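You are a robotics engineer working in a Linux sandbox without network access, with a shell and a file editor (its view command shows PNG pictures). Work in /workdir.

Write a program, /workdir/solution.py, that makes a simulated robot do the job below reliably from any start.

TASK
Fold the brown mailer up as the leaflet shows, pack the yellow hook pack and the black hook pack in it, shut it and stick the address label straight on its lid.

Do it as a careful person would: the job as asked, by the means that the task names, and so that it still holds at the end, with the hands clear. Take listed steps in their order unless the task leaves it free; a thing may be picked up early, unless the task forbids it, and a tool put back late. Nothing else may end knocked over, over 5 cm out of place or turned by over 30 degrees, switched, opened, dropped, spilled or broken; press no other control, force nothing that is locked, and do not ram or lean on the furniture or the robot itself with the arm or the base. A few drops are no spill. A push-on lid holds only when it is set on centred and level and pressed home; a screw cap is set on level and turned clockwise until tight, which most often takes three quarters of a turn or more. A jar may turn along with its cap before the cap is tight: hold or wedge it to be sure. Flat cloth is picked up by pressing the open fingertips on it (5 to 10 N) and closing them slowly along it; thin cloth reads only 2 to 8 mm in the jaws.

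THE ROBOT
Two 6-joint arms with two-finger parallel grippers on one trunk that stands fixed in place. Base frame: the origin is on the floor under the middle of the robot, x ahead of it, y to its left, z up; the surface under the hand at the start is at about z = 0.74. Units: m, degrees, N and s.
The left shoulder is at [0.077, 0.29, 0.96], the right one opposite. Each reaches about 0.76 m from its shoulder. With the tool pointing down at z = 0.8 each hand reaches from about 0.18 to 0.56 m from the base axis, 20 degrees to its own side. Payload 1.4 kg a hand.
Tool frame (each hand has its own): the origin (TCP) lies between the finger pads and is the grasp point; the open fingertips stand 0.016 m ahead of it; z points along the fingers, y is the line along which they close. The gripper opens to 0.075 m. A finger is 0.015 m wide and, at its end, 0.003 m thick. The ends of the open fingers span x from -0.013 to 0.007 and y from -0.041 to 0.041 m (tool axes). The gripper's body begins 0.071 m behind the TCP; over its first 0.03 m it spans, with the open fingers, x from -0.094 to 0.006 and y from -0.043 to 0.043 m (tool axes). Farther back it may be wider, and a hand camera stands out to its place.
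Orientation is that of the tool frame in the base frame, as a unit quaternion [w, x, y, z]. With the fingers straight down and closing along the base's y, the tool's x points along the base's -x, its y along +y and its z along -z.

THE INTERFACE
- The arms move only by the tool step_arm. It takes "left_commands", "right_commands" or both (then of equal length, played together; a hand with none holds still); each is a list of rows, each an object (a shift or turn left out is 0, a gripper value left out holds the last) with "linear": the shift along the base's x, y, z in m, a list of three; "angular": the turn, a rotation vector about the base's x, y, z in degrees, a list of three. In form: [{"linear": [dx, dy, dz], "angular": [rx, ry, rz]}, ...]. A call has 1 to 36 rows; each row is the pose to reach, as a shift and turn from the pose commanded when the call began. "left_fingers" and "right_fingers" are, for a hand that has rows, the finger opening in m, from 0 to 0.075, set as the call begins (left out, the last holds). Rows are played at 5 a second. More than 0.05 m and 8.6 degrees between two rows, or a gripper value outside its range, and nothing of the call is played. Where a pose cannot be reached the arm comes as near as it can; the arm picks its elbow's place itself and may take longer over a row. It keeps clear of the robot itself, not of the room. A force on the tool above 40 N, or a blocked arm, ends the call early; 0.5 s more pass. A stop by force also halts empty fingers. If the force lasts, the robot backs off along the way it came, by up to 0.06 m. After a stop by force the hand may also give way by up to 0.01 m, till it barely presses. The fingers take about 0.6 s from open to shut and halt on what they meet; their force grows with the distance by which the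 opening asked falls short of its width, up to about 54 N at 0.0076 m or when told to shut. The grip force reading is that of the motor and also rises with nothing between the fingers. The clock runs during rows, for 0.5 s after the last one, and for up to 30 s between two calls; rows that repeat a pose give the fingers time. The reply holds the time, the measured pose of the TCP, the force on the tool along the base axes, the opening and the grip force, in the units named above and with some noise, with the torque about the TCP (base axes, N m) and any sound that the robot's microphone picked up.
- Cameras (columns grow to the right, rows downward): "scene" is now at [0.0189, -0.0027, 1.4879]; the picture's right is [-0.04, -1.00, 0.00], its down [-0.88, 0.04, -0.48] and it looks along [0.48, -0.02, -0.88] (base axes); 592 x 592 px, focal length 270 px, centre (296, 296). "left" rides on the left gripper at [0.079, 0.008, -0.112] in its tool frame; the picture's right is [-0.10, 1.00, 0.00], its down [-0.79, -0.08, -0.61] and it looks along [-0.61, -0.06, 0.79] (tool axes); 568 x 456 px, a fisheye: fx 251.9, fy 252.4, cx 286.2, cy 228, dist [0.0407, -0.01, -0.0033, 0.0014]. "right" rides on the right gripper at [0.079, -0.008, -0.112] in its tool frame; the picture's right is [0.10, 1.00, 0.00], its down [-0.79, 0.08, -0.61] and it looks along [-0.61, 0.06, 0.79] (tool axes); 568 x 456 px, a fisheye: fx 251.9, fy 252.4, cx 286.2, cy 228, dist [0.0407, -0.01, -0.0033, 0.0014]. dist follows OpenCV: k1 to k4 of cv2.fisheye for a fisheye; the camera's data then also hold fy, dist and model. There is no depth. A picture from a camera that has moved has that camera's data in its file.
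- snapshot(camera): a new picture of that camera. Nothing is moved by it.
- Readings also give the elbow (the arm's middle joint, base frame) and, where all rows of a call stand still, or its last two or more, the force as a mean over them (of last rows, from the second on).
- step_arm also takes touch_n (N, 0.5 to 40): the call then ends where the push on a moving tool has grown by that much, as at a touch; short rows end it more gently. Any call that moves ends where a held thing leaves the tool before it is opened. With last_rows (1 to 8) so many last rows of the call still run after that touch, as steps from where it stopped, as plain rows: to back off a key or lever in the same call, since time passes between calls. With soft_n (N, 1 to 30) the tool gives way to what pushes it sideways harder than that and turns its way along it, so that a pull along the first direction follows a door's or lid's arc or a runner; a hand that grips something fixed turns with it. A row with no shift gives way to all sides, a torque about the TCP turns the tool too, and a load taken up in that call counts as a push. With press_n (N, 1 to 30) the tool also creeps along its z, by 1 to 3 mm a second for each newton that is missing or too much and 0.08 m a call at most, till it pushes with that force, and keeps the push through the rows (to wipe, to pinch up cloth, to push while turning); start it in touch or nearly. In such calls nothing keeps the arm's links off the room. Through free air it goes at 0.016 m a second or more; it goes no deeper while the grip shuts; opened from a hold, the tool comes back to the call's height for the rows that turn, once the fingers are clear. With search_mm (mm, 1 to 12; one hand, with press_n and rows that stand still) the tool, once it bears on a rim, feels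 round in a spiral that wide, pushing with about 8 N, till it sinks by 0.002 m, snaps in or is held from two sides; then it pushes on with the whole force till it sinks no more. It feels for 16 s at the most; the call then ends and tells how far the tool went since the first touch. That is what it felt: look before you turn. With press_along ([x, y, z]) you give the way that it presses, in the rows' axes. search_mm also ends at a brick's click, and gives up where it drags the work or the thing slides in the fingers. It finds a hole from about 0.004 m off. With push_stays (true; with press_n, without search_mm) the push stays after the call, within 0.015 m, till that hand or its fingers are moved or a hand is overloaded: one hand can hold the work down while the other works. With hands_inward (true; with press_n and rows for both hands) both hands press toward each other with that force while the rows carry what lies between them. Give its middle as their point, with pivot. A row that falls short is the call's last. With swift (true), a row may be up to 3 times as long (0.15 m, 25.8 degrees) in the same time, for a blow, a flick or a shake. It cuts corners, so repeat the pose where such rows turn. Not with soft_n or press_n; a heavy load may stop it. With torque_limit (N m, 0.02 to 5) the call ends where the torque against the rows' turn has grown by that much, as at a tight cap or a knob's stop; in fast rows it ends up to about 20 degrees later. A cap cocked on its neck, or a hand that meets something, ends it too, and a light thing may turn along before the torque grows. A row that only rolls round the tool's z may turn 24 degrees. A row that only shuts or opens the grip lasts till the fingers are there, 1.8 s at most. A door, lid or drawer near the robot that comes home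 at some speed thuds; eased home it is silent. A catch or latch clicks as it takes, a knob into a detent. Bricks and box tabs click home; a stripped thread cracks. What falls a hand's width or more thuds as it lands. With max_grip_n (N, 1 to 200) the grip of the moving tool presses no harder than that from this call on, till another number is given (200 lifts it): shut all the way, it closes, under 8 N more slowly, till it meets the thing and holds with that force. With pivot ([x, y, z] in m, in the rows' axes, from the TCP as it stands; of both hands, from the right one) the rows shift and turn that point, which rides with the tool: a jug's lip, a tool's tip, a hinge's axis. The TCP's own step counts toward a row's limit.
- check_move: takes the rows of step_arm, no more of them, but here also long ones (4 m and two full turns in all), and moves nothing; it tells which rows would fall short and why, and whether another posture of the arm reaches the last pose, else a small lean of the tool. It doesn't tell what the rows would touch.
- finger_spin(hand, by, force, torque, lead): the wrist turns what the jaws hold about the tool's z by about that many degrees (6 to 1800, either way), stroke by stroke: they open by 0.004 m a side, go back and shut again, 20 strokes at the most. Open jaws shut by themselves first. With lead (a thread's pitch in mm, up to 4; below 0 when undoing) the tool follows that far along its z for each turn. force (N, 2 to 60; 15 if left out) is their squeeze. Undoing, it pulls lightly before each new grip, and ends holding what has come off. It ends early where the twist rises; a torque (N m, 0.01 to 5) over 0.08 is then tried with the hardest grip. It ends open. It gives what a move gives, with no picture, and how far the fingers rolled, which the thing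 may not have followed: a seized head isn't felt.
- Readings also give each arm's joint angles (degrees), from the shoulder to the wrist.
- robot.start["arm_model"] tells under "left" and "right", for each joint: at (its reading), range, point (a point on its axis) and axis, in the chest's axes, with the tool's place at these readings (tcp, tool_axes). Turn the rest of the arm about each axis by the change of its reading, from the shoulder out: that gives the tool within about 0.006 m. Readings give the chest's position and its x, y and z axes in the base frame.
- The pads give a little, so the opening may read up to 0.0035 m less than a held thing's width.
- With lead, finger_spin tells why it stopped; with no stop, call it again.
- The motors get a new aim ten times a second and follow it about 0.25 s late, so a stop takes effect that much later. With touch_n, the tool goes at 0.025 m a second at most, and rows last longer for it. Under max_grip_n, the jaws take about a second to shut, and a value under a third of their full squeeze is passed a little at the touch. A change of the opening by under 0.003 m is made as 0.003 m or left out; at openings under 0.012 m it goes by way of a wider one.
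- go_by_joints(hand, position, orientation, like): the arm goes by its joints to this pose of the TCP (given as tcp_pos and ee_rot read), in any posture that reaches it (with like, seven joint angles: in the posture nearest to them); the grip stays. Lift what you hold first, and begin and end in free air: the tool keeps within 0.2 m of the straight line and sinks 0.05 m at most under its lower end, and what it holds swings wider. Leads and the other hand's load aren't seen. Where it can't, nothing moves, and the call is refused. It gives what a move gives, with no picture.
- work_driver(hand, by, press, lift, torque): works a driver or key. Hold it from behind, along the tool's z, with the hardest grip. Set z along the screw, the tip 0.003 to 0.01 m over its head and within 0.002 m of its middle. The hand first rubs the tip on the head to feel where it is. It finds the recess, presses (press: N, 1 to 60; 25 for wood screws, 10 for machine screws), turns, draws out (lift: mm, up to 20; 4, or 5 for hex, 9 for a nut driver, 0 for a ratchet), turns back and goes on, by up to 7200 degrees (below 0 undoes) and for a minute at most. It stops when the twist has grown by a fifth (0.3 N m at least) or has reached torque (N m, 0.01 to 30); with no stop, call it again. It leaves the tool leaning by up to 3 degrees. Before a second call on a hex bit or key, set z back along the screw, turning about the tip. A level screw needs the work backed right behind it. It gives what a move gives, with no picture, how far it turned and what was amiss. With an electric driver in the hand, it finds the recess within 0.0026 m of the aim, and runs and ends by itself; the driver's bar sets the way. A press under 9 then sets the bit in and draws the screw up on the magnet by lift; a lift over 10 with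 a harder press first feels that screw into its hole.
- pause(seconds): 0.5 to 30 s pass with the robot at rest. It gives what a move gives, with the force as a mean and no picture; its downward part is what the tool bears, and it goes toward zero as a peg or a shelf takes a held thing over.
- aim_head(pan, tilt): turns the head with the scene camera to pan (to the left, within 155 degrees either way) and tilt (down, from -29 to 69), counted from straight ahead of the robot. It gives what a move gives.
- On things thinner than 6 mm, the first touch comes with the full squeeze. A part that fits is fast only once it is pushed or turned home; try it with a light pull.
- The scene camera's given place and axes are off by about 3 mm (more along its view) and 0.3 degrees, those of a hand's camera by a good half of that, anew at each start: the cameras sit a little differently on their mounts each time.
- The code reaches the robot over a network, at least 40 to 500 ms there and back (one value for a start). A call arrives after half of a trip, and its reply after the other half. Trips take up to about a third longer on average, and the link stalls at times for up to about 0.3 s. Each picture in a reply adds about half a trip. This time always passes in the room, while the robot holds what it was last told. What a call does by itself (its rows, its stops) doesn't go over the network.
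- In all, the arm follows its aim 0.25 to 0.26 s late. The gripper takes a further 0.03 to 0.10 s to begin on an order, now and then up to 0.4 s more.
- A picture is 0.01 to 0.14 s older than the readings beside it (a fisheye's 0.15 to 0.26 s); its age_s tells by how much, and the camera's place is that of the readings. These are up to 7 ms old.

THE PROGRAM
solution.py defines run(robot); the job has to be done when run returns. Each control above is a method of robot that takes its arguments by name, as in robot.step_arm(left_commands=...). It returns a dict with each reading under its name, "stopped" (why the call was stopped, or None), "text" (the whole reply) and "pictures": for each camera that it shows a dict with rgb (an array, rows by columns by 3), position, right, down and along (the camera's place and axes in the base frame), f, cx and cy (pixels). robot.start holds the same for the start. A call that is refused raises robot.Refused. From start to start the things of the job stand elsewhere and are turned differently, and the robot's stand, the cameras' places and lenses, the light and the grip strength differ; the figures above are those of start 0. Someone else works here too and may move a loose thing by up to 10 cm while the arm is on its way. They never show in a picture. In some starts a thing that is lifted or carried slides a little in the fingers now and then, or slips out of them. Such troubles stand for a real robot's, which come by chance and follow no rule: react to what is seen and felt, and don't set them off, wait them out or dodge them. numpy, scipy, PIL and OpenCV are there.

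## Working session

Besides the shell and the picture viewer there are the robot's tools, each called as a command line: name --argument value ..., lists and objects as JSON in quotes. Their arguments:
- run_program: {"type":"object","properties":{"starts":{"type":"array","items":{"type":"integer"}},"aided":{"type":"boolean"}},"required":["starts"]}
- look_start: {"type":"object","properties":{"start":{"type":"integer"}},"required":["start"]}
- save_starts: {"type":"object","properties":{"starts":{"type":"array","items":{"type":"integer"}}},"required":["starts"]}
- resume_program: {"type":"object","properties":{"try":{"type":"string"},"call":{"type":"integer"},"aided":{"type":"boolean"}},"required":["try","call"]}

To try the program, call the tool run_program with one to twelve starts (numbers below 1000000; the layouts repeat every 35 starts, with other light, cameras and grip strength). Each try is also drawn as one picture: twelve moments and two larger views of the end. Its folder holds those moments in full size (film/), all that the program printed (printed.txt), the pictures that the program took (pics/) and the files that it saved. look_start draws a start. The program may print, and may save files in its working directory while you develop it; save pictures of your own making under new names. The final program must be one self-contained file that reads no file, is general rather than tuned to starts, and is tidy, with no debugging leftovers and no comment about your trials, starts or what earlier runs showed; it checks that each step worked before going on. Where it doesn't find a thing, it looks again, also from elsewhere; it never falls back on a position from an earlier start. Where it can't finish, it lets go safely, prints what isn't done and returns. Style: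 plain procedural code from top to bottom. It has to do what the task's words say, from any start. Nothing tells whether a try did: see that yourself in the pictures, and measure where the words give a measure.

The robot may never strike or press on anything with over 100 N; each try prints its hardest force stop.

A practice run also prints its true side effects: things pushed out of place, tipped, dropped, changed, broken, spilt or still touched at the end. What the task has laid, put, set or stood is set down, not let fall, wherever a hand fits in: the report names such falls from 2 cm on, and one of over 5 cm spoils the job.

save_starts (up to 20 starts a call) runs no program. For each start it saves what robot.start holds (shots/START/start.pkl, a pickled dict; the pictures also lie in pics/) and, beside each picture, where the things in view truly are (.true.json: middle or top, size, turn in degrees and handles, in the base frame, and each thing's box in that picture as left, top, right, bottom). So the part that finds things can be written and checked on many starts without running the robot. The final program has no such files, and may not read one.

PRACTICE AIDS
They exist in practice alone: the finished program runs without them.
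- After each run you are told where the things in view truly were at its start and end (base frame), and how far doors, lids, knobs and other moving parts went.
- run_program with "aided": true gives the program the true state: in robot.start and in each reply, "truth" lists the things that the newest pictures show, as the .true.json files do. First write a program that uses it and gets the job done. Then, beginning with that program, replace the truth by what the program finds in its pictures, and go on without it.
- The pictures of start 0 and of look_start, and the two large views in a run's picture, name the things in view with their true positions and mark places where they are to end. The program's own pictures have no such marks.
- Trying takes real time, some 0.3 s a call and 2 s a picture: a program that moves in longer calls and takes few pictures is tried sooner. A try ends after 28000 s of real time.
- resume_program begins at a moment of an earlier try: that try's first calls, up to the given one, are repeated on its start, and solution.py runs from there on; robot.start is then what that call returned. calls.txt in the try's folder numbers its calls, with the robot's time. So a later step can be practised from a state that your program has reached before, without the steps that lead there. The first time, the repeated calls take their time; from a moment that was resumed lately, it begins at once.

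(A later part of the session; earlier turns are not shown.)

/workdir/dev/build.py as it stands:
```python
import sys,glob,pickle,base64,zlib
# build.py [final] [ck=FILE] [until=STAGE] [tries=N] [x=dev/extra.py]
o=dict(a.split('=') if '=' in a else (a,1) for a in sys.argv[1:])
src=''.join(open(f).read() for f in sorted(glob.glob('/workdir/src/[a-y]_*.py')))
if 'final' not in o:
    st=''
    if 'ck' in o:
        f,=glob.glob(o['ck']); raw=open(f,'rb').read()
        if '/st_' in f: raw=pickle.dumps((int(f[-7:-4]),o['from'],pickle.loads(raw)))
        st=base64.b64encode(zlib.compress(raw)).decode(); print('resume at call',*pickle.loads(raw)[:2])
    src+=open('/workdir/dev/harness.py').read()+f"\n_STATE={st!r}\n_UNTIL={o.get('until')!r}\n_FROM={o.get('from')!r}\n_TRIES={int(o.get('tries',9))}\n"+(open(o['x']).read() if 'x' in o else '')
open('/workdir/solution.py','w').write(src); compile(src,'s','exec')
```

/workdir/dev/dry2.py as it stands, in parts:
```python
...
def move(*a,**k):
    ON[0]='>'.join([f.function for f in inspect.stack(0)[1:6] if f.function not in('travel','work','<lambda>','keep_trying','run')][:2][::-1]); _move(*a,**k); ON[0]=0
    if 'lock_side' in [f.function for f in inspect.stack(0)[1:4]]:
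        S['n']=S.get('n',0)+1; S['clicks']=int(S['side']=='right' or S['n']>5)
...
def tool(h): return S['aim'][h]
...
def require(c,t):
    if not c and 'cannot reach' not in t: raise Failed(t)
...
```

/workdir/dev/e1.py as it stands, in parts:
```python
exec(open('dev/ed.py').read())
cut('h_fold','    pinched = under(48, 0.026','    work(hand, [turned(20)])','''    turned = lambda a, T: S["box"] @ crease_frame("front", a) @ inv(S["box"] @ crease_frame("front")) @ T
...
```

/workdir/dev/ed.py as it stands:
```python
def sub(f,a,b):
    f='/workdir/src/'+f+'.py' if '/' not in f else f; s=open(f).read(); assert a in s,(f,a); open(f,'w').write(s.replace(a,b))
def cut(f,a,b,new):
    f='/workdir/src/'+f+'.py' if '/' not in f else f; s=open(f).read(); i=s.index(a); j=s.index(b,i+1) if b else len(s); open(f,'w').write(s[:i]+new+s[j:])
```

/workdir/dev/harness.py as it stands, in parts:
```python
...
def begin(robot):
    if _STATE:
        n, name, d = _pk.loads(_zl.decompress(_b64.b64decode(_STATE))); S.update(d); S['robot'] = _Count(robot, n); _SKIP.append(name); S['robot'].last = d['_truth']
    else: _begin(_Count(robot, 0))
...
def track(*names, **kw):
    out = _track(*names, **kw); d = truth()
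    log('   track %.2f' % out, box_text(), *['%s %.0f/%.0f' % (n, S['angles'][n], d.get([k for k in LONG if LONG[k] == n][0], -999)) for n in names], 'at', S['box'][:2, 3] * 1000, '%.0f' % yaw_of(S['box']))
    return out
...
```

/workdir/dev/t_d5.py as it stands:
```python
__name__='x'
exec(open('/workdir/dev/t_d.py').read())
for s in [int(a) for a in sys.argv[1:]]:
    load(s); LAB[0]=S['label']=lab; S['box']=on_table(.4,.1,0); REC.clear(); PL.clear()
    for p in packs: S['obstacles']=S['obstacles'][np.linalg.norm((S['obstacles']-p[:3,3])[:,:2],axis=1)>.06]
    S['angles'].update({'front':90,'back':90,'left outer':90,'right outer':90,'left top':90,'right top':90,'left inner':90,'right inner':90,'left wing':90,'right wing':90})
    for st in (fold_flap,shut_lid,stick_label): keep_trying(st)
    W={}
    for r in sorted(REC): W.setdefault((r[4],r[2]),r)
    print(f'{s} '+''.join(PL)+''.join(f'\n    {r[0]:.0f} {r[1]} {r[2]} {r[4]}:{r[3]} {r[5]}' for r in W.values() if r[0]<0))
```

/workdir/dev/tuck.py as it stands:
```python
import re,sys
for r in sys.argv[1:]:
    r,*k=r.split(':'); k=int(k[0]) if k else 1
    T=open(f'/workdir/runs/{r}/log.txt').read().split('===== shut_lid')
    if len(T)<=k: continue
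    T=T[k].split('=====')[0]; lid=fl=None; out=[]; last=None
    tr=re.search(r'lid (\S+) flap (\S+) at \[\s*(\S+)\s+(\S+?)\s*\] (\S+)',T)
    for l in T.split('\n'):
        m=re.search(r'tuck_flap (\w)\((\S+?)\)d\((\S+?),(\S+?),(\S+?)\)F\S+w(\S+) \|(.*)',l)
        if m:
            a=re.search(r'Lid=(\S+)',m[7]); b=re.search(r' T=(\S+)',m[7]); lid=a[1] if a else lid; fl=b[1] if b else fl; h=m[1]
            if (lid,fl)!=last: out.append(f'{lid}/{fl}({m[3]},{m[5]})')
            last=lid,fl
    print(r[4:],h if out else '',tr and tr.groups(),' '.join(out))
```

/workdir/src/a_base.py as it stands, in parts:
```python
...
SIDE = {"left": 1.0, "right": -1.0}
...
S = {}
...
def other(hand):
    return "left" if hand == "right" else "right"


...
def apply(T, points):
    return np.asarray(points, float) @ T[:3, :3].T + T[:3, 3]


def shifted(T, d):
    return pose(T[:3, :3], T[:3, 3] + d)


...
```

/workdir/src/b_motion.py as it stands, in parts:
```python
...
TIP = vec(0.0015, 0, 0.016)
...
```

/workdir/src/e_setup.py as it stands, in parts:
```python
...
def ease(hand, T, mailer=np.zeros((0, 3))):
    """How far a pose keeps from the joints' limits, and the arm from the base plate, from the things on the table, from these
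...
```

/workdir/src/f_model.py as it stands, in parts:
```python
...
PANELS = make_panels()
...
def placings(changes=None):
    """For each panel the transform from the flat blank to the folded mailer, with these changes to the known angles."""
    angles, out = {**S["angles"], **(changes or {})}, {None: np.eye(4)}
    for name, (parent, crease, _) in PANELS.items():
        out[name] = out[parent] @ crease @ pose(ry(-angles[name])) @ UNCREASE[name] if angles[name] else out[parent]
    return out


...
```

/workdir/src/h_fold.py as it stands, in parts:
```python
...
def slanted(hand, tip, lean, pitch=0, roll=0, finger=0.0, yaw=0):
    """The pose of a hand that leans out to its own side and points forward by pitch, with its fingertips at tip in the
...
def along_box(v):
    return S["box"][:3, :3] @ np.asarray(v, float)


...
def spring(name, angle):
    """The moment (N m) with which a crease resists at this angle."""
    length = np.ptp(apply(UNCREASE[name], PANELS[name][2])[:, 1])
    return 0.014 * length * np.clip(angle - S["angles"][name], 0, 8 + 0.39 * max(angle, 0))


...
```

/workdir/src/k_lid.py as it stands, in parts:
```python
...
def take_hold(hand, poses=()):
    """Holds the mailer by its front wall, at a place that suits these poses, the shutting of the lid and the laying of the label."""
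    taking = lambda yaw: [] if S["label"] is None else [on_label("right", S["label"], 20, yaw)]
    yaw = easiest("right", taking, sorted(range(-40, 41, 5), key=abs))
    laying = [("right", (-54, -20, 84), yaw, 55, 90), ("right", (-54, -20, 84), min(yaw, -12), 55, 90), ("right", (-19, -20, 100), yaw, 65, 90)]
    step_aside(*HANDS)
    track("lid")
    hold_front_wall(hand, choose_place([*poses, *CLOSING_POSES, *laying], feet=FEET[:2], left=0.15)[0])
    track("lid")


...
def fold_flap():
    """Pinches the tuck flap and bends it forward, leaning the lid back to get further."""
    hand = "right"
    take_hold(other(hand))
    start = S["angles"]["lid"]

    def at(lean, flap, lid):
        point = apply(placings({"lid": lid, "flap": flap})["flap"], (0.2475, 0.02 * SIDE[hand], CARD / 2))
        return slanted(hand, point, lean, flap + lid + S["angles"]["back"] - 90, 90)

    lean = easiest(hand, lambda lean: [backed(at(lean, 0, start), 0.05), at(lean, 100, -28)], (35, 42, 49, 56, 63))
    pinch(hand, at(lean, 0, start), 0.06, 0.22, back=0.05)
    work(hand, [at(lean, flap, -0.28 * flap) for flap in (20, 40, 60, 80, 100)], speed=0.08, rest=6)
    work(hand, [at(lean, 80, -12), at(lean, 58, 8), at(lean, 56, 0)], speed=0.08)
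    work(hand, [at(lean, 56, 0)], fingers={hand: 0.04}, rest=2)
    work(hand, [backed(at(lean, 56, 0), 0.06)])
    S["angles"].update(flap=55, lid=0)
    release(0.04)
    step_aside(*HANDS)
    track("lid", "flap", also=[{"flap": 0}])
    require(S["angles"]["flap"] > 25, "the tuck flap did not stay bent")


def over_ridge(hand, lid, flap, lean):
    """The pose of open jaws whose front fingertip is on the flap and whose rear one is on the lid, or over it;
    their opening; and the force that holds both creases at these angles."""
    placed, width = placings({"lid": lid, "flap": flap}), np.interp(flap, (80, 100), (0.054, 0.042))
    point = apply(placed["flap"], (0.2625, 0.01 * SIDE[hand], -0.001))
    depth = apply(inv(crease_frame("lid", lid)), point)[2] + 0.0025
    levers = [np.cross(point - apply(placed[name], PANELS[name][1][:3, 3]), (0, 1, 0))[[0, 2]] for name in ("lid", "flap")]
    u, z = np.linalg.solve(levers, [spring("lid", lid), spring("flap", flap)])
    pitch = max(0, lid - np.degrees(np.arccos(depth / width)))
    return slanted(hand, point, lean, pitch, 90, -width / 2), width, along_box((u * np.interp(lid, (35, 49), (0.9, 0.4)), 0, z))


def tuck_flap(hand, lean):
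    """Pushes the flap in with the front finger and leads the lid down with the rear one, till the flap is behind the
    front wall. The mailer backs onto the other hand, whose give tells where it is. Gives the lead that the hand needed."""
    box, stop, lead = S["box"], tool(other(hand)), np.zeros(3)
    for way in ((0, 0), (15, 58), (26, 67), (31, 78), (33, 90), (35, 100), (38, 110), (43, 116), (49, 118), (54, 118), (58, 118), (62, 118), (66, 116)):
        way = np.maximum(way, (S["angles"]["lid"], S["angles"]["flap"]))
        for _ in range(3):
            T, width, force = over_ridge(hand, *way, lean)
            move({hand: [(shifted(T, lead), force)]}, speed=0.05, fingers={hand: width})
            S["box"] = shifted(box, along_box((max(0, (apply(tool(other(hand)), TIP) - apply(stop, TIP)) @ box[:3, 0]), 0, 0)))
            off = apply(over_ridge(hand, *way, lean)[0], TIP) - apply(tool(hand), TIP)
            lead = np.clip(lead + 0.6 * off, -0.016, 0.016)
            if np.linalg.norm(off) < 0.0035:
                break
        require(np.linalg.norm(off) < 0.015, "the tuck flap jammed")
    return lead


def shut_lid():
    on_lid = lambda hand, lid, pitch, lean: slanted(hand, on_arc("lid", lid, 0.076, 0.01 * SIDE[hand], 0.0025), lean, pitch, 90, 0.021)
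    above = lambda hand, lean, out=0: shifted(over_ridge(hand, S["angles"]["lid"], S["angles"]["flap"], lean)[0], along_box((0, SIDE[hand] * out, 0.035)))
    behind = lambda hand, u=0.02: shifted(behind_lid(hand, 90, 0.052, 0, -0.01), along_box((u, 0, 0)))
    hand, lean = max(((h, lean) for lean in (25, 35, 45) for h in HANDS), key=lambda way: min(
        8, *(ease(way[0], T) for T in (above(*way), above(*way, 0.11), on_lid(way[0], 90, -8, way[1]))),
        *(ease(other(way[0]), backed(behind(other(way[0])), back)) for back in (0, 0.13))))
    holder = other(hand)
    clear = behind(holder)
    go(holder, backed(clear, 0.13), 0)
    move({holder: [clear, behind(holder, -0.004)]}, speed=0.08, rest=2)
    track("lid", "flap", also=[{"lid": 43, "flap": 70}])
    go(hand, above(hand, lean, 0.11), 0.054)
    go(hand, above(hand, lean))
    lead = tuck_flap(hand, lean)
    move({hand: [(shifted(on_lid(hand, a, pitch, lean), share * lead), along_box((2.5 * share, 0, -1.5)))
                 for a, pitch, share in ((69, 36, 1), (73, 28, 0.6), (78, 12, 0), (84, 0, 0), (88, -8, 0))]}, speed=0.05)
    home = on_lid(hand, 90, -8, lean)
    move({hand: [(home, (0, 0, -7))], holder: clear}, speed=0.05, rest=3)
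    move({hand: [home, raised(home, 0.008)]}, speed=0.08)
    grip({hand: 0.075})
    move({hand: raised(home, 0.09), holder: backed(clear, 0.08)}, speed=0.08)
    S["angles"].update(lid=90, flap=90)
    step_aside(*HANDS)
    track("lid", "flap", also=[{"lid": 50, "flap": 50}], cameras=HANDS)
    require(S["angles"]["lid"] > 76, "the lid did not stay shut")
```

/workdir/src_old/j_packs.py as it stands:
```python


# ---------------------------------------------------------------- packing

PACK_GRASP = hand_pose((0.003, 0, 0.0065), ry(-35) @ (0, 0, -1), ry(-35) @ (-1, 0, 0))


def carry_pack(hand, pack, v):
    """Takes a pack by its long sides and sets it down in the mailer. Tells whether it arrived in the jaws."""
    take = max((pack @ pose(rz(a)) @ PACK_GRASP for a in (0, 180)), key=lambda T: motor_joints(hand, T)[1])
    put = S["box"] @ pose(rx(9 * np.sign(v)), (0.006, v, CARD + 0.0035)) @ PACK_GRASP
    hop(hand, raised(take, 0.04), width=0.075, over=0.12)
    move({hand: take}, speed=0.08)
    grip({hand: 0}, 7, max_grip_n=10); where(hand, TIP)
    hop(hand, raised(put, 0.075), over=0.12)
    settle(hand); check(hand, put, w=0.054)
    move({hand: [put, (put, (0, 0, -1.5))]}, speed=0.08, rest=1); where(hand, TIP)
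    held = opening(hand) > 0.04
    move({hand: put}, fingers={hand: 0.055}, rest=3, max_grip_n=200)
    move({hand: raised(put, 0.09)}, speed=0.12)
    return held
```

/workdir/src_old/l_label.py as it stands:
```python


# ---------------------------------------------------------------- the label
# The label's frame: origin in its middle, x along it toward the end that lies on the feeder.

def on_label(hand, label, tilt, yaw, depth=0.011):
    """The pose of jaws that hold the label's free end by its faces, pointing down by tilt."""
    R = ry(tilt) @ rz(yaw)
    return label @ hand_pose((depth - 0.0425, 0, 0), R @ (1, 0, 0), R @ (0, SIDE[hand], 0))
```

```bash
cd /workdir && cat > /tmp/e.py <<'EOF'
exec(open('dev/ed.py').read())
import re
def rep(f,a,b):
    s=open(f).read(); assert s.count(a)==1,(f,a,s.count(a)); open(f,'w').write(s.replace(a,b))
rep('dev/build.py','''        f,=glob.glob(o['ck']); raw=open(f,'rb').read()
        if '/st_' in f: raw=pickle.dumps((int(f[-7:-4]),o['from'],pickle.loads(raw)))
        st=base64.b64encode(zlib.compress(raw)).decode(); print('resume at call',*pickle.loads(raw)[:2])
''','''        raws=[]
        for g in o['ck'].split(','):
            f=sorted(glob.glob(g))[0]; raw=open(f,'rb').read()
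            if '/st_' in f: raw=pickle.dumps((int(f[-7:-4]),o['from'],pickle.loads(raw)))
            raws.append(pickle.loads(raw)); print(f.split('/')[1],'resume at call',*raws[-1][:2])
        st=base64.b64encode(zlib.compress(pickle.dumps(raws))).decode()
''')
rep('dev/harness.py',"n, name, d = _pk.loads(_zl.decompress(_b64.b64decode(_STATE)));","n, name, d = min(_pk.loads(_zl.decompress(_b64.b64decode(_STATE))), key=lambda c: abs(c[2]['reply']['time'] - robot.start['time']) + 1000 * np.abs(np.subtract(c[2]['reply']['left_tcp_pos'], robot.start['left_tcp_pos'])).sum());")
f='src/k_lid.py'
s=open(f).read()
a=s.index('def over_ridge'); b=s.index('def shut_lid')
s=s[:a]+'''def over_ridge(hand, lid, flap, lean):
    """The pose of open jaws whose front fingertip is on the flap and whose rear one is over the lid; their opening; and the
    force that holds both creases at these angles. The fingers point the way they push, since the wrist is soft across them."""
    placed, width = placings({"lid": lid, "flap": flap}), np.interp(flap, (95, 110), (0.054, 0.042))
    point = apply(placed["flap"], (0.2635, 0.01 * SIDE[hand], -0.003))
    levers = [np.cross(point - apply(placed[name], PANELS[name][1][:3, 3]), (0, 1, 0))[[0, 2]] for name in ("lid", "flap")]
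    u, z = 0.9 * np.linalg.solve(levers, [spring("lid", lid), spring("flap", flap)])
    return slanted(hand, point, lean, np.interp(lid + flap, (60, 110), (0, 36)), 90, -width / 2), width, along_box((u, 0, z))


def tuck_flap(hand, lean):
    """Pushes the flap in with the front finger and leads the lid down, till the flap is behind the front wall.
    The mailer backs onto the other hand, whose give tells where it is. Gives the lead that the hand needed."""
    box, stop, lead = S["box"], tool(other(hand)), np.zeros(3)
    for way in ((0, 0), (13, 60), (24, 69), (30, 79), (33, 90), (36, 100), (39, 110), (44, 115), (49, 116), (54, 116), (58, 116), (62, 116), (66, 115)):
        way = np.maximum(way, (S["angles"]["lid"], S["angles"]["flap"]))
        for _ in range(4):
            T, width, force = over_ridge(hand, *way, lean)
            move({hand: [(shifted(T, lead), force)]}, speed=0.05, fingers={hand: width})
            S["box"] = shifted(box, along_box((max(0, (apply(tool(other(hand)), TIP) - apply(stop, TIP)) @ box[:3, 0]), 0, 0)))
            off = apply(over_ridge(hand, *way, lean)[0], TIP) - apply(tool(hand), TIP)
            lead = np.clip(lead + 0.6 * off, -0.02, 0.02)
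            if np.linalg.norm(off) < 0.0035:
                break
        require(np.linalg.norm(off) < 0.012, "the tuck flap jammed")
    return lead


'''+s[b:]
s=s.replace('''*(ease(way[0], T) for T in (above(*way), above(*way, 0.11), on_lid(way[0], 90, -8, way[1]))),''','''*(ease(way[0], T) for T in (above(*way), above(*way, 0.11), over_ridge(way[0], 30, 79, way[1])[0], on_lid(way[0], 90, -8, way[1]))),''')
s=s.replace('''    track("lid", "flap", also=[{"lid": 43, "flap": 70}])
''','''    track("lid")
''')
s=s.replace('''    require(S["angles"]["flap"] > 25, "the tuck flap did not stay bent")
''','''    require(S["angles"]["flap"] > 25, "the tuck flap did not stay bent")
    S["angles"]["flap"] = 55
''')
open(f,'w').write(s)
EOF
python3 /tmp/e.py && grep -n "CLOSING_POSES" -A4 src/e_setup.py | head -20; grep -n "def hold_front_wall" -A32 src/*.py | cut -d- -f3- ; export OMP_NUM_THREADS=1 OPENBLAS_NUM_THREADS=1; python3 dev/build.py >/dev/null; python3 dev/t_d5.py 4 12 6 19 23 27 33 15
```

```text
161:CLOSING_POSES = [("left", (32, -20, 80), 22, 0, 90), ("right", (56, -49, 233), 35, 0, 90), ("right", (83, -105, 115), 62, 0, 0),
162-                 ("right", (83, 10, 54), 62, 0, 0), ("left", (51, 115, 226), 25, 0, 90)]
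163-WING_POSES = [("left", (75, 147, 144), 60, 0, 90)]
164-
165-
src/h_fold.py:195:def hold_front_wall(hand, place=None, angle=88):
    """Pinches the front wall, stands it upright, slides the mailer to a place by it and holds it down there."""
    along = -0.042 * SIDE[hand]
    at_angle = lambda a: on_front_wall(hand, a, along, 35)
    move({hand: [(at_angle(a), (0, 0, -3)) for a in np.linspace(pinch_front_wall(hand, along, 35), angle, 3)[1:]]}, speed=0.08)
    S["angles"]["front"] = angle
    if place is not None:
        S["box"] = place
        move({hand: raised(at_angle(angle), 0.002), other(hand): way_aside(other(hand))[-1]}, speed=0.08, rest=1)
        S["box"] = shifted(place, (tool(hand) - S["aim"][hand])[:3, 3] * (1, 1, 0))
    move({hand: [at_angle(angle), (at_angle(angle), (0, 0, -8))]})
    S["hold"] = hand, at_angle(angle), 8


def bring_to(place):
    """Slides the mailer to a place by its front wall, unless it is about there."""
    if distance(S["box"], place) > 0.015 or angle_between(S["box"], place) > 5:
        front = S["angles"]["front"]
        landed = lambda angle: place @ inv(S["box"]) @ on_front_wall("right", angle, 0.042, 35)
        hold_front_wall("right", place, easiest("right", lambda angle: [landed(angle), backed(landed(angle), 0.06)], (68, 75, 82, 88)))
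        release(0.066)
        S["angles"]["front"] = front
        step_aside(*HANDS)
        track("front", "back")


def on_wing(back, lid, fold):
    """The pose, in the mailer's frame, of the left jaws on the lid's wing: at these slopes of the back wall and the lid,
    and this fold of the wing."""
    return placings({"back": back, "lid": lid - back, "left wing": fold})["left wing"] @ hand_pose((0.168, 0.09, 0.0015), (-0.06, -1, 0))


def lift_lid(place):
4 (39,10,0)
12 (41,1,2)
6 (41,3,1)
19 (44,5,-3)
23 (40,10,-1)
27 (45,11,1)
    -3 j l shut_lid:shut_lid>go (56, 120, 231)
    -2 j r shut_lid:<module>>shut_lid (82, 9, 53)
33 (40,5,2)
    -6 plate r stick_label:stick_label>lay_label (-124, -433, 106)
15 (40,9,-1)
```

```bash
cd /workdir && python3 dev/build.py 'ck=runs/106_start12/ck_*_shut_lid.pkl,runs/106_start4/ck_*_shut_lid.pkl,runs/106_start6/ck_*_shut_lid.pkl,runs/106_start23/ck_*_shut_lid.pkl' tries=1
```

```text
106_start12 resume at call 364 shut_lid
106_start4 resume at call 399 shut_lid
106_start6 resume at call 354 shut_lid
106_start23 resume at call 384 shut_lid
```

resume_program --try "106_start12" --call 364 --aided true

```text
start 12: the program ran to its end; ended at 940 s after 91 calls; force stops 0; side effects: none; picture: runs/107_start12/film.png
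truly, at the start (base frame, m): brown mailer middle [0.339, 0.091, 0.741], turned -107.0 degrees; hook pack middle [0.424, 0.48, 0.749], turned -37.0 degrees; brown mailer inside top [0.343, 0.09, 0.743], turned -107.0 degrees; hook pack middle [0.628, 0.285, 0.749], turned 89.0 degrees; address label middle [0.459, -0.292, 0.815], turned -115.0 degrees; brown mailer right wall top middle [0.295, -0.056, 0.741], turned to 0.0 degrees (shut 90.0, open 0.0); brown mailer right inner wall middle [0.286, -0.088, 0.741], turned to 0.0 degrees (shut 90.0, open 0.0); brown mailer right outer wall middle [0.305, -0.023, 0.741], turned to -0.0 degrees (shut 90.0, open 0.0); brown mailer right front ear middle [0.225, 0.01, 0.741], turned to -0.0 degrees (shut 90.0, open 0.0); brown mailer right back ear middle [0.39, -0.039, 0.741], turned to 0.0 degrees (shut 90.0, open 0.0); brown mailer front wall middle [0.256, 0.116, 0.741], turned to 0.0 degrees (shut 90.0, open 0.0); brown mailer left front ear middle [0.288, 0.221, 0.741], turned to -0.0 degrees (shut 90.0, open 0.0); brown mailer left wall top middle [0.382, 0.237, 0.741], turned to 0.0 degrees (shut 90.0, open 0.0); brown mailer left outer wall middle [0.373, 0.205, 0.741], turned to -0.0 degrees (shut 90.0, open 0.0); brown mailer left inner wall middle [0.392, 0.269, 0.741], turned to 0.0 degrees (shut 90.0, open 0.0); brown mailer back wall middle [0.422, 0.066, 0.741], turned to -0.0 degrees (shut 90.0, open 0.0)
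truly, at the end (base frame, m): brown mailer inside top [0.425, 0.015, 0.743], turned -92.0 degrees; address label middle [0.422, -0.005, 0.802], turned -92.0 degrees; door lever middle [0.089, 0.514, 1.021], turned to -0.0 degrees (shut 0.0, open 40.0)
truly, parts that move: brown mailer right wall top turns from 90 (shut) to 0 (open) degrees: 0 at the start, -0.3 to 98 on the way, 91.8 at the end; brown mailer right inner wall turns from 90 (shut) to 0 (open) degrees: 0 at the start, 0 to 108.2 on the way, 87.5 at the end; brown mailer right outer wall turns from 90 (shut) to 0 (open) degrees: -0 at the start, -0.1 to 90.4 on the way, 89.6 at the end; brown mailer right front ear turns from 90 (shut) to 0 (open) degrees: -0 at the start, -0 to 165.6 on the way, 89.5 at the end; brown mailer right back ear turns from 90 (shut) to 0 (open) degrees: 0 at the start, -17.3 to 172 on the way, 89.5 at the end; brown mailer front wall turns from 90 (shut) to 0 (open) degrees: 0 at the start, 0 to 94.3 on the way, 89.4 at the end; brown mailer left front ear turns from 90 (shut) to 0 (open) degrees: -0 at the start, -0 to 172 on the way, 89.5 at the end; brown mailer left wall top turns from 90 (shut) to 0 (open) degrees: 0 at the start, 0 to 87.6 on the way, 86.9 at the end
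calls 455 t=940
```

resume_program --try "106_start4" --call 399 --aided true

```text
start 4: the program ran to its end; ended at 1024 s after 87 calls; force stops 0; side effects: none; picture: runs/108_start4/film.png
truly, at the start (base frame, m): brown mailer middle [0.382, 0.228, 0.741], turned -59.0 degrees; hook pack middle [0.224, 0.516, 0.749], turned -63.0 degrees; brown mailer inside top [0.386, 0.231, 0.743], turned -59.0 degrees; hook pack middle [0.327, 0.571, 0.749], turned 138.0 degrees; address label middle [0.713, 0.163, 0.815], turned -23.0 degrees; brown mailer right front ear middle [0.365, 0.09, 0.741], turned to -0.0 degrees (shut 90.0, open 0.0); brown mailer front wall middle [0.308, 0.184, 0.741], turned to 0.0 degrees (shut 90.0, open 0.0); brown mailer left inner wall middle [0.287, 0.389, 0.741], turned to 0.0 degrees (shut 90.0, open 0.0); brown mailer left wall top middle [0.304, 0.36, 0.741], turned to 0.0 degrees (shut 90.0, open 0.0); brown mailer right outer wall middle [0.443, 0.126, 0.741], turned to -0.0 degrees (shut 90.0, open 0.0); brown mailer right wall top middle [0.46, 0.097, 0.741], turned to 0.0 degrees (shut 90.0, open 0.0); brown mailer left outer wall middle [0.322, 0.331, 0.741], turned to -0.0 degrees (shut 90.0, open 0.0); brown mailer right inner wall middle [0.477, 0.068, 0.741], turned to 0.0 degrees (shut 90.0, open 0.0); brown mailer left front ear middle [0.253, 0.279, 0.741], turned to -0.0 degrees (shut 90.0, open 0.0); brown mailer left back ear middle [0.4, 0.367, 0.741], turned to 0.0 degrees (shut 90.0, open 0.0); brown mailer right back ear middle [0.512, 0.178, 0.741], turned to 0.0 degrees (shut 90.0, open 0.0)
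truly, at the end (base frame, m): brown mailer inside top [0.411, 0.078, 0.743], turned -89.0 degrees; address label middle [0.408, 0.057, 0.802], turned -90.0 degrees; door lever middle [-0.195, 0.391, 1.021], turned to -0.0 degrees (shut 0.0, open 40.0)
truly, parts that move: brown mailer right front ear turns from 90 (shut) to 0 (open) degrees: -0 at the start, -0 to 162.3 on the way, 89.5 at the end; brown mailer front wall turns from 90 (shut) to 0 (open) degrees: 0 at the start, 0 to 94.8 on the way, 89.3 at the end; brown mailer left inner wall turns from 90 (shut) to 0 (open) degrees: 0 at the start, -0.3 to 111.8 on the way, 88.6 at the end; brown mailer left wall top turns from 90 (shut) to 0 (open) degrees: 0 at the start, -0.2 to 91.9 on the way, 90.7 at the end; brown mailer right outer wall turns from 90 (shut) to 0 (open) degrees: -0 at the start, -1.6 to 90.4 on the way, 89.5 at the end; brown mailer right wall top turns from 90 (shut) to 0 (open) degrees: 0 at the start, -0.4 to 98.1 on the way, 88 at the end; brown mailer left outer wall turns from 90 (shut) to 0 (open) degrees: -0 at the start, -0.1 to 90.5 on the way, 89.5 at the end; brown mailer right inner wall turns from 90 (shut) to 0 (open) degrees: 0 at the start, 0 to 109.9 on the way, 91.3 at the end
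calls 486 t=1024
```

resume_program --try "106_start6" --call 354 --aided true

```text
start 6: the program ran to its end; ended at 767 s after 55 calls; force stops 1, the hardest at 40 N; side effects: none; picture: runs/109_start6/film.png
truly, at the start (base frame, m): brown mailer middle [0.371, 0.12, 0.741], turned -87.0 degrees; hook pack middle [0.458, 0.401, 0.749], turned 123.0 degrees; brown mailer inside top [0.375, 0.12, 0.743], turned -87.0 degrees; hook pack middle [0.565, 0.474, 0.749], turned -147.0 degrees; address label middle [0.449, -0.262, 0.815], turned -112.0 degrees; brown mailer right front ear middle [0.291, 0.006, 0.741], turned to -0.0 degrees (shut 90.0, open 0.0); brown mailer left inner wall middle [0.36, 0.306, 0.741], turned to 0.0 degrees (shut 90.0, open 0.0); brown mailer left wall top middle [0.362, 0.273, 0.741], turned to 0.0 degrees (shut 90.0, open 0.0); brown mailer right outer wall middle [0.377, 0.001, 0.741], turned to -0.0 degrees (shut 90.0, open 0.0); brown mailer front wall middle [0.284, 0.115, 0.741], turned to 0.0 degrees (shut 90.0, open 0.0); brown mailer right wall top middle [0.379, -0.032, 0.741], turned to 0.0 degrees (shut 90.0, open 0.0); brown mailer right inner wall middle [0.381, -0.066, 0.741], turned to 0.0 degrees (shut 90.0, open 0.0); brown mailer left outer wall middle [0.364, 0.239, 0.741], turned to -0.0 degrees (shut 90.0, open 0.0); brown mailer left front ear middle [0.279, 0.225, 0.741], turned to -0.0 degrees (shut 90.0, open 0.0); brown mailer left back ear middle [0.45, 0.235, 0.741], turned to 0.0 degrees (shut 90.0, open 0.0); brown mailer right back ear middle [0.462, 0.015, 0.741], turned to 0.0 degrees (shut 90.0, open 0.0)
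truly, at the end (base frame, m): address label middle [0.449, -0.262, 0.815], turned -112.0 degrees; brown mailer right wall top middle [0.411, -0.049, 0.802], turned to 93.4 degrees (shut 90.0, open 0.0); brown mailer right outer wall middle [0.411, -0.053, 0.772], turned to 89.6 degrees (shut 90.0, open 0.0); brown mailer right lid wing middle [0.412, -0.039, 0.778], turned to 95.8 degrees (shut 90.0, open 0.0); brown mailer right inner wall middle [0.411, -0.045, 0.772], turned to 85.9 degrees (shut 90.0, open 0.0); label feeder middle [0.487, -0.277, 0.777], turned -112.0 degrees; brown mailer front wall middle [0.356, 0.037, 0.772], turned to 89.2 degrees (shut 90.0, open 0.0); door lever middle [0.089, 0.564, 1.021], turned to -0.0 degrees (shut 0.0, open 40.0); brown mailer lid middle [0.413, 0.036, 0.8], turned to 91.2 degrees (shut 90.0, open 0.0); brown mailer left wall top middle [0.414, 0.121, 0.803], turned to 83.6 degrees (shut 90.0, open 0.0); brown mailer left inner wall middle [0.414, 0.117, 0.773], turned to 95.7 degrees (shut 90.0, open 0.0); brown mailer left outer wall middle [0.414, 0.124, 0.772], turned to 89.6 degrees (shut 90.0, open 0.0)
truly, parts that move: brown mailer right front ear turns from 90 (shut) to 0 (open) degrees: -0 at the start, -0 to 166.2 on the way, 89.5 at the end; brown mailer left inner wall turns from 90 (shut) to 0 (open) degrees: 0 at the start, 0 to 113.4 on the way, 95.7 at the end; brown mailer left wall top turns from 90 (shut) to 0 (open) degrees: 0 at the start, 0 to 84.6 on the way, 83.6 at the end; brown mailer right outer wall turns from 90 (shut) to 0 (open) degrees: -0 at the start, -0 to 90.4 on the way, 89.6 at the end; brown mailer front wall turns from 90 (shut) to 0 (open) degrees: 0 at the start, 0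 to 92.7 on the way, 89.2 at the end; brown mailer right wall top turns from 90 (shut) to 0 (open) degrees: 0 at the start, -0.2 to 98.6 on the way, 93.4 at the end; brown mailer right inner wall turns from 90 (shut) to 0 (open) degrees: 0 at the start, 0 to 105.3 on the way, 85.9 at the end; brown mailer left outer wall turns from 90 (shut) to 0 (open) degrees: -0 at the start, -0.5 to 90.4 on the way, 89.6 at the end
[408] stick_label F=89 Lid=91 lo=90 lt=84 li=96 ro=90 rt=93 ri=86 rw=96
Failed('the label was not found')
calls 409 t=767 F=89 Lid=91 lo=90 lt=84 li=96 ro=90 rt=93 ri=86 rw=96
```

```bash
cd /workdir; python3 dev/tuck.py 107_start12 108_start4 109_start6; awk '/===== stick_label/{n++} n==1' runs/109_start6/log.txt | cut -c1-200 | head -30; cat src/l_label.py
```

```text
start12 L ('91/91', '90/-999', '432.2', '9.7', '-2') -0/52(2,3) 10/58(7,6) 10/61(8,8) 22/69(9,13) 22/75(9,12) 30/86(7,13) 37/95(7,10) 45/99(1,4) 42/103(-6,-3) 38/116(-2,0) 35/122(0,2) 38/122(9,9) 40/122(11,11) 44/126(14,14) 49/126(17,19) 56/126(18,20) 60/126(19,21)
start4 L ('94/91', '91/-999', '401.4', '80.7', '-1') 2/None(3,3) 2/51(4,5) 11/60(7,8) 22/67(9,13) 22/70(8,13) 31/80(7,12) 37/92(4,8) 37/101(3,5) 40/111(3,6) 38/118(5,6) 38/123(9,9) 40/123(13,13) 45/123(15,15) 51/123(15,15) 56/123(17,15) 60/123(17,17)
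start6 L ('102/91', '90/-999', '415.8', '35.5', '-1') 0/52(-0,-1) 8/55(4,3) 8/58(5,5) 18/68(10,11) 18/71(10,12) 20/71(9,13) 28/83(8,15) 35/94(6,12) 43/102(2,6) 39/106(-7,-3) 34/120(-1,0) 37/125(5,5) 40/127(11,8) 44/127(16,15) 47/127(17,16) 53/127(17,15) 57/127(18,17)
===== stick_label t=751 F=89 Lid=91 lo=90 lt=84 li=96 ro=90 rt=93 ri=86 rw=96
397 park>travel L(-109,282,440)d(-4,2,-2)F(1,-2,-4)w74.9 R(-96,-358,440)d(-6,-2,-1)F(0,3,-4)w0.0 |  
398 track>track PIC scene
   track 0.88  at [416.6  36.4] -1
399 stick_label>labelled PIC scene
400 park>travel L(-108,282,440)d(-4,2,-1)F(0,-1,-2)w74.9 R(-100,-358,440)d(-6,-2,-1)F(0,2,-2)w0.0 |  
401 lay_label>seek PIC scene
402 lay_label>seek PIC right
403 go_round>travel R(-124,-358,244)d(-5,-2,-5)F(-3,-1,-2)w0.0 |  
404 lay_label>seek PIC scene
405 lay_label>seek PIC right
406 go_round>travel R(-165,-239,244)d(-4,-4,-5)F(-3,0,-3)w0.0 |  
407 lay_label>seek PIC scene
408 lay_label>seek PIC right
FAILED Failed('the label was not found') F=89 Lid=91 lo=90 lt=84 li=96 ro=90 rt=93 ri=86 rw=96
409  PIC scene
===== end t=767 cpu=6 F=89 Lid=91 lo=90 lt=84 li=96 ro=90 rt=93 ri=86 rw=96


# ---------------------------------------------------------------- the label

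LABEL_PLACE = pose(p=(0, -0.02, 0.063))


def on_label(hand, label, tilt, yaw, depth=0.013):
    """The pose of jaws that hold the label's free end by its faces, pointing down by tilt."""
    R = ry(tilt) @ rz(yaw)
    return label @ hand_pose((depth - 0.0425, 0, 0), R @ (1, 0, 0), R @ (0, SIDE[hand], 0))


def laid(hand, slope, yaw):
    """The pose of the jaws when the label's far end lies in its place and the label rises from there at this slope."""
    free, a = 0.072, np.radians(slope)
    return on_label(hand, S["box"] @ shifted(LABEL_PLACE, (free * (1 - np.cos(a)), 0, free * np.sin(a))), 25 + 0.6 * max(0, 24 - slope), yaw)


def dab(u):
    return slanted("left", (u, LABEL_PLACE[1, 3], 0.065), 22, 0, 90)


def press_label(u):
    move({"left": [raised(dab(u), 0.008), dab(u), (dab(u), (0, 0, -5))]}, speed=0.06, rest=2)


def leave_label(u):
    move({"left": [dab(u), raised(dab(u), 0.008)]}, speed=0.06)


def labelled():
    """Whether the label lies on the lid."""
    park(*HANDS)
    track()
    return is_paper(plan_view(look("scene"), S["box"] @ LABEL_PLACE, np.arange(-0.03, 0.03, 0.002), np.arange(-0.02, 0.02, 0.002))).mean() > 0.3


def lay_label():
    """Peels the label off its feeder, lays it on the lid far end first, and holds it there with the other hand while the jaws let go."""
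    hand = "right"
    label = seek("label", find_label, hand)
    tilt, yaw = max(((t, y) for t in (25, 20, 15, 11, 35, 45) for y in range(-40, 41, 5)), key=lambda way: min(
        10, ease(hand, on_label(hand, label, *way)), ease(hand, raised(backed(on_label(hand, label, *way), 0.04), 0.06)),
        ease(hand, shifted(laid(hand, 8, way[1]), along_box((-0.025, 0, 0.011)))), ease(hand, laid(hand, 8, way[1])),
        ease(hand, laid(hand, 31, way[1]))) - 0.05 * (abs(way[0] - 25) + abs(way[1])))
    go(hand, raised(backed(on_label(hand, label, tilt, yaw), 0.03), 0.06), 0.024)
    seen, agreement = fit_label(look(hand), label, 2)
    require(agreement > 0.6 and distance(seen, label) < 0.02, "the label is no longer where it was")
    take = on_label(hand, seen, tilt, yaw)
    move({hand: [backed(take, 0.035), take]}, speed=0.06)
    settle(hand)
    grip({hand: 0})
    move({hand: [shifted(take, seen[:3, :3] @ d) for d in ((-0.005, 0, 0.01), (-0.01, 0, 0.025), (-0.02, 0, 0.05), (-0.03, 0, 0.085))]}, speed=0.04)
    over = raised(laid(hand, 31, yaw), 0.015)
    hop(hand, over, 0.16)
    settle(hand)
    usual = shifted(S["box"] @ LABEL_PLACE, along_box((0.0425, 0, 0.015))) @ pose(ry(31)) @ pose(p=(-0.0425, 0, 0))
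    moved = lambda x: nudged(S["box"], x) @ inv(S["box"])
    x, agreement = fit_solids([look("scene")], white_vote, usual[:3, 3], 0.09, lambda x: [apply(moved(x) @ usual, LABEL)], vec(4, 4, 3))
    require(agreement > 0.5 and np.hypot(x[0], x[1]) < 30, "the label is not in the fingers")
    lay = lambda slope: inv(moved(x)) @ laid(hand, slope, yaw)
    move({hand: raised(lay(31), 0.012)}, speed=0.03)
    settle(hand)
    move({hand: [lay(slope) for slope in (31, 24, 16, 8)]}, speed=0.03)
    hop("left", raised(dab(0.032), 0.015), 0.13, 0)
    press_label(0.032)
    leave_label(0.032)
    press_label(0.016)
    opened = raised(lay(8), 0.003)
    move({hand: opened}, fingers={hand: 0.012}, rest=2)
    move({hand: shifted(opened, along_box((-0.025, 0, 0.008)))}, speed=0.03)
    move({hand: shifted(opened, along_box((-0.025, SIDE[hand] * 0.14, 0.06)))})
    leave_label(0.016)


def stick_label():
    if not labelled():
        lay_label()
    hop("left", raised(dab(0), 0.008), 0.073, 0)
    for u in (0, -0.012, -0.024, -0.036):
        press_label(u)
        leave_label(u)
    step_aside(*HANDS)
    require(labelled(), "the label does not lie on the lid")
```

```bash
cd /workdir && awk '/===== shut_lid/{n++} n==1' runs/107_start12/log.txt | cut -c1-150 | sed 's/shut_lid>tuck_flap//' | sed -n 8,56p; grep -n "def seek" -A22 src/j_packs.py; grep -n "def find_label" -B22 -A22 src/g_things.py
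```

```text
370  L(56,10,197)d(2,-0,3)F(9,-3,2)w54.2 | Lid=-0 T=52 box-15,+4,+0
371  L(55,10,195)d(3,-0,2)F(3,-0,-0)w54.2 |  box-15,+4,+0
372  L(23,10,187)d(7,-1,6)F(1,-0,-0)w54.2 | Lid=10 T=58 box-18,+4,+0
373  L(20,10,185)d(8,-1,7)F(5,-1,1)w54.0 |  box-18,+4,+0
374  L(19,11,183)d(8,-2,8)F(4,-1,2)w54.0 | T=61 box-18,+4,+0
375  L(-7,11,170)d(9,-2,13)F(5,-1,3)w54.0 | Lid=22 T=69 box-18,+4,+0
376  L(-8,12,166)d(9,-2,12)F(2,-0,3)w54.0 | T=75 box-18,+4,+0
377  L(-21,12,155)d(7,-2,13)F(2,-1,4)w54.0 | Lid=30 T=86 box-18,+4,+0
378  L(-22,12,143)d(7,-3,10)F(-1,-1,5)w54.2 | Lid=37 T=95 box-14,+3,+0
379  L(-23,13,133)d(1,-3,4)F(-2,1,5)w50.2 | Lid=45 T=99 box-11,+3,+0
380  L(-19,13,136)d(-4,-3,-0)F(-6,2,2)w50.2 |  box-12,+3,+0
381  L(-14,13,141)d(-6,-2,-3)F(-6,3,3)w50.2 |  box-11,+3,+0
382  L(-11,12,144)d(-6,-2,-3)F(-6,4,2)w50.2 | Lid=42 T=103 box-13,+3,+0
383  L(-12,12,134)d(-2,-2,0)F(-2,1,6)w42.0 | Lid=38 T=116 box-11,+2,+0
384  L(-15,12,123)d(0,-1,2)F(-1,-2,3)w42.2 | Lid=35 T=122 box-12,+3,-1
385  L(-18,12,121)d(3,-1,3)F(-1,-2,3)w42.2 |  box-13,+3,-1
386  L(-21,11,120)d(4,-1,4)F(1,-2,1)w42.2 | F=90 box-13,+3,-1
387  L(-23,11,119)d(5,-1,4)F(3,-2,1)w42.2 |  box-13,+3,-1
388  L(-27,11,109)d(9,-1,9)F(-0,1,4)w42.2 | Lid=38 box-12,+3,-1
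389  L(-30,11,106)d(10,-2,10)F(2,-1,3)w42.2 |  box-12,+3,-1
390  L(-32,11,104)d(11,-1,11)F(-1,1,4)w42.4 | Lid=40 box-13,+3,-1
391  L(-36,11,95)d(14,-1,14)F(-1,-0,5)w42.2 | Lid=44 T=126 box-12,+3,-1
392  L(-39,11,93)d(16,-2,15)F(-1,1,5)w42.2 |  box-12,+3,-1
393  L(-41,12,91)d(16,-2,15)F(-1,1,4)w42.2 |  box-13,+3,-1
394  L(-44,12,83)d(17,-3,19)F(-1,2,5)w42.2 | Lid=49 box-13,+3,-1
395  L(-45,13,81)d(18,-3,19)F(-2,1,5)w42.4 |  box-13,+4,-1
396  L(-47,13,72)d(18,-4,20)F(-1,1,5)w42.2 | Lid=56 lfe=90 box-13,+3,-1
397  L(-49,14,64)d(19,-4,21)F(-1,1,4)w42.2 | Lid=60 box-13,+3,-1
398 shut_lid L(-40,10,71)d(4,-1,4)F(-4,2,3)w42.0 | Lid=87 T=92 lo=90 box-13,+3,-1
399 shut_lid L(-40,10,68)d(5,-2,4)F(0,-2,11)w41.8 R(81,13,54)d(-4,-2,-2)F(-5,-0,2)w0.0 | Lid=91 T=88 box-13,+4,-1
400 shut_lid L(-40,10,76)d(-1,2,-3)F(0,0,-2)w42.0 |  box-13,+4,-1
401 shut_lid>grip L(-40,10,76)d(-1,2,-1)F(-0,-0,-2)w75.0 |  box-9,+3,-1
402 shut_lid L(-40,10,158)d(1,1,1)F(-1,0,-2)w75.0 R(83,-57,91)d(-3,-1,-6)F(-2,1,-2)w0.0 |  box-9,+3,-1
403 step_aside>travel L(0,210,130)d(0,1,1)F(3,-1,-0)w75.0 R(0,-210,130)d(-1,-2,-2)F(4,1,-0)w0.0 |  box-9,+3,-1
404 track>track PIC scene
405 track>track PIC left
406 track>track PIC right
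   track 0.88  lid 91/91 flap 90/-999 at [432.2   9.7] -2
===== stick_label t=856 F=89 Lid=91 lo=90 lt=87 li=92 ro=90 rt=92 ri=88
407 park>travel L(-131,306,440)d(-1,0,2)F(1,-0,-0)w75.0 R(-108,-334,440)d(-3,1,1)F(2,-0,2)w0.0 |  
408 track>track PIC scene
   track 0.92  at [432.9   9.5] -2
409 stick_label>labelled PIC scene
410 park>travel L(-130,307,440)d(-1,0,2)F(0,-1,-1)w75.0 R(-110,-333,440)d(-3,1,2)F(0,1,1)w0.0 |  
411 lay_label>seek PIC scene
412 go>travel R(-5,-281,148)d(-3,-1,-4)F(-1,-1,3)w23.9 |  
413 stick_label>lay_label PIC right
414 stick_label>lay_label R(14,-291,76)d(-1,-0,-4)F(-2,-1,3)w23.9 |  
415 lay_label>settle R(14,-291,76)d(-1,-1,-3)F(0,1,-1)w23.9 |  
9:def seek(what, find, hand):
10-    """Looks for a thing with the scene camera and a hand's camera, from one lookout after the other."""
11-    lookouts = [swung(hand, pose(DOWN, (x, SIDE[hand] * y, 1)), yaw_of(S["table"])) for x, y in ((0.29, 0.32), (0.42, 0.26), (0.42, 0.38), (0.25, 0.2))]
12-    park(*HANDS)
13-    for lookout in [None] + [T for T in lookouts if ease(hand, T, mailer_edges()) > 0]:
14-        if lookout is not None:
15-            go_round(hand, lookout)
16-        for camera in ("scene", hand):
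17-            found = find(without_arms(look(camera), S["reply"]) if camera == "scene" else look(camera))
18-            if found is not None:
19-                return found
20-    raise Failed(f"the {what} was not found")
21-
22-
23-def packed():
24-    """For each pack that lies in the mailer, how far it lies left of the middle."""
25-    park(*HANDS)
26-    if track("lid") < 0.7:
27-        find_mailer()
28-    picture, floor, found = look("scene"), raised(S["box"], CARD), {}
29-    starts = [vec(*x) for x in itertools.product((-16, 0, 16), range(-48, 49, 16), range(0, 180, 45))]
30-    for colour, vote_of in PACK_VOTES.items():
31-        x, agreement = fit_solids([picture], vote_of, floor[:3, 3], 0.12, lambda x: [apply(nudged(floor, x), PACK)], vec(6, 6, 10), starts)
63-    """A pack's pose near a rough one, and how well it agrees with the picture."""
64-    vote_of = lambda rgb: 1 - 2 * is_table(rgb)
65-    solids_of = lambda x: [apply(nudged(rough, x), PACK + np.sign(PACK) * (1, 1, 0) * x[3] / 1000)]
66-    x, agreement = fit_solids([picture], vote_of, rough[:3, 3], 0.09, solids_of, vec(6, 6, 10, 1))
67-    return nudged(rough, x), agreement
68-
69-
70-def find_pack(colour, picture):
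71-    """The pose of a pack that lies free on the table, or None."""
72-    rough, seen = search_outline(picture, yellow_vote if colour == "yellow" else printed_vote,
73-                                 rectangle(0.076, 0.052), 0.01, range(0, 180, 10), 0.003)
74-    pack, agreement = fit_pack(picture, rough)
75-    return pack if seen > 0.55 and agreement > 0.6 else None
76-
77-
78-def fit_label(picture, rough, free_height=0.01):
79-    """The label's pose near a rough one, and how well it agrees with the picture."""
80-    placed = lambda x: raised(nudged(rough, x), x[3] / 1000)
81-    x, agreement = fit_solids([picture], white_vote, rough[:3, 3], 0.09, lambda x: [apply(placed(x), LABEL)], vec(5, 5, 4, free_height))
82-    return placed(x), agreement
83-
84-
85:def find_label(picture):
86-    """The pose of the label on its feeder, or None."""
87-    rough, seen = search_outline(picture, white_vote, LABEL[:, :2], FEEDER_TOP, range(0, 180, 6), 0.003)
88-    label, agreement = fit_label(picture, raised(rough, FEEDER_TOP))
89-    dark = is_dark(plan_view(picture, label, np.linspace(-0.12, 0.12, 81), np.linspace(-0.1, 0.1, 67)))[0]
90-    if dark[:20, 18:49].mean() > dark[-20:, 18:49].mean():
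91-        label = label @ pose(rz(180))
92-    return label if seen > 0.55 and agreement > 0.6 else None
```

```bash
cd /workdir && ls runs/109_start6/pics | tail -12 && python3 -c "
from PIL import Image
import glob
f=sorted(glob.glob('runs/109_start6/pics/*.png'))
f=[x for x in f if any(k in x for k in ('401','402','405'))] or f[-4:]
print(f)
ims=[Image.open(x).convert('RGB') for x in f[:3]]
W=sum(i.width for i in ims); m=Image.new('RGB',(W,592)); x=0
for i in ims: m.paste(i,(x,0)); x+=i.width
m.save('dev/m.png')"
```

```text
450_right.json
450_right.png
452_scene.json
452_scene.png
453_right.json
453_right.png
455_scene.json
455_scene.png
456_right.json
456_right.png
457_scene.json
457_scene.png
['runs/109_start6/pics/401_scene.png']
```

```bash
cd /workdir && ls runs/109_start6/pics/*.png | xargs -n1 basename | tail -22 | tr '\n' ' '; tail -12 runs/109_start6/calls.txt | cut -c1-100; sed -n 1,20p dev/lib.py; grep -n "def search_outline" -A26 src/*.py | cut -d- -f3-; grep -n "def white_vote" -A4 src/*.py;  grep -n "def is_paper" -A6 src/*.py
```

```text
401_scene.png 404_scene.png 442_scene.png 443_left.png 444_right.png 446_scene.png 447_scene.png 449_scene.png 450_right.png 452_scene.png 453_right.png 455_scene.png 456_right.png 457_scene.png 398 755.9 s snapshot
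399 756.2 s snapshot
400 757.1 s step_arm
401 757.3 s snapshot
402 757.5 s snapshot
403 761.4 s step_arm
404 761.5 s snapshot
405 761.8 s snapshot
406 766.6 s step_arm
407 766.7 s snapshot
408 767.0 s snapshot
409 767.2 s snapshot
import sys,glob,pickle,time,json
exec(''.join(open(f).read() for f in sorted(glob.glob('/workdir/src/[a-y]_*.py'))))
np.set_printoptions(precision=1, suppress=True, linewidth=200)
def load(f):
    p=json.load(open(f[:-4]+'.json')); p['rgb']=cv2.imread(f)[:,:,::-1].copy(); return p
class Fake:
    def __init__(s,n): s.start=pickle.load(open(f'/workdir/shots/{n}/start.pkl','rb')); s.pic=s.start['pictures']
    def snapshot(s,camera): return {'pictures':s.pic}
def fake(n):
    S.clear(); r=Fake(n); begin(r); balance_scene_camera(); S['table']=on_table(0.5,0.15,0); S['table size']=vec(.4,.65); S['angles']={n:0. for n in PANELS}; return r
def montage(ims,n,w=None,out='/workdir/dev/m.png'):
    ims=[np.clip(i,0,255).astype(np.uint8)[:,:,::-1] for i in ims]
    if w: ims=[cv2.resize(i,(w,w*ims[0].shape[0]//ims[0].shape[1]),interpolation=cv2.INTER_AREA) for i in ims]
    while len(ims)%n: ims.append(np.zeros_like(ims[0]))
    cv2.imwrite(out,np.vstack([np.hstack(ims[i:i+n]) for i in range(0,len(ims),n)]))
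def overlay(picture,solids,centre,radius,text=''):
    rgb,pixels=gaze(picture,centre,radius); im=(255*(np.clip(rgb,0,255)/255)**0.7).astype(np.uint8).copy()
    m=silhouette(solids,pixels,rgb.shape[:2]); im[(cv2.dilate(m,np.ones((3,3)))-m)>0]=(255,0,0)
    cv2.putText(im,text,(4,16),0,0.5,(255,255,0),1); return im
def box_solids():
src/c_camera.py:127:def search_outline(picture, vote_of, outline, height, yaws, cell):
    """Seeks a flat shape that lies at a height above the table. Gives its pose and how well it fits, up to 1."""
    xs, ys = [np.arange(-size - 0.02, size + 0.02, cell) for size in S["table size"]]
    rgb = plan_view(picture, raised(S["table"], height), xs, ys)
    half = int(np.linalg.norm(outline, axis=1).max() / cell) + 5
    vote = np.pad(vote_of(rgb) * is_seen(rgb), half).astype(np.float32)
    best, best_pose = -np.inf, None
    for yaw in yaws:
        shape = np.zeros((2 * half + 1, 2 * half + 1), np.uint8)
        corners = (outline @ rz(yaw)[:2, :2].T)[:, ::-1] / cell + half
        cv2.fillPoly(shape, [np.round(corners * 16).astype(np.int32)], 1, shift=4)
        rim = cv2.dilate(shape, np.ones((9, 9), np.uint8)) - shape
        weights = (shape / shape.sum() - rim / rim.sum()).astype(np.float32) / 2
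        _, score, _, (j, i) = cv2.minMaxLoc(cv2.matchTemplate(vote, weights, cv2.TM_CCORR))
        if score > best:
            best, best_pose = score, S["table"] @ pose(rz(yaw), (xs[i], ys[j], 0))
    return best_pose, best


def gaze(picture, centre, radius, size=400):
    """The part of a picture around a point, as a pinhole camera sees it, and the function that projects into it."""
    eye = picture["pose"][:3, 3]
    frame = pose(facing(centre - eye, picture["pose"][:3, 0]), eye)
    f = size / 2 * max(0.7, np.linalg.norm(centre - eye) / radius)
    steps = (np.arange(size) - size / 2) / f
    rays = np.stack(np.broadcast_arrays(steps[None, :], steps[:, None], 1.0), -1)

src/g_things.py:39:def white_vote(rgb):
src/g_things.py-40-    """1 on white paper, also between the bars of its print, and -1 elsewhere."""
src/g_things.py-41-    white = (1 - is_table(rgb)) * ramp(np.abs(warmth(rgb)), 0.09, 0.05) * ramp(rgb.sum(-1) / is_dark(rgb)[1], 1.05, 1.55)
src/g_things.py-42-    return 2 * cv2.morphologyEx(white.astype(np.float32), cv2.MORPH_CLOSE, np.ones((5, 5))) - 1
src/g_things.py-43-
src/c_camera.py:87:def is_paper(rgb):
src/c_camera.py-88-    return ramp(rgb.sum(-1) / S["table colour"].sum(), 1.15, 1.45) * ramp(warmth(rgb), 0.075, 0.05)
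src/c_camera.py-89-
src/c_camera.py-90-
src/c_camera.py-91-def card_vote(rgb):
src/c_camera.py-92-    """1 on card, -1 on what can only lie behind it, and about 0 on the hands, which may hide it."""
src/c_camera.py-93-    card = is_card(rgb)
```

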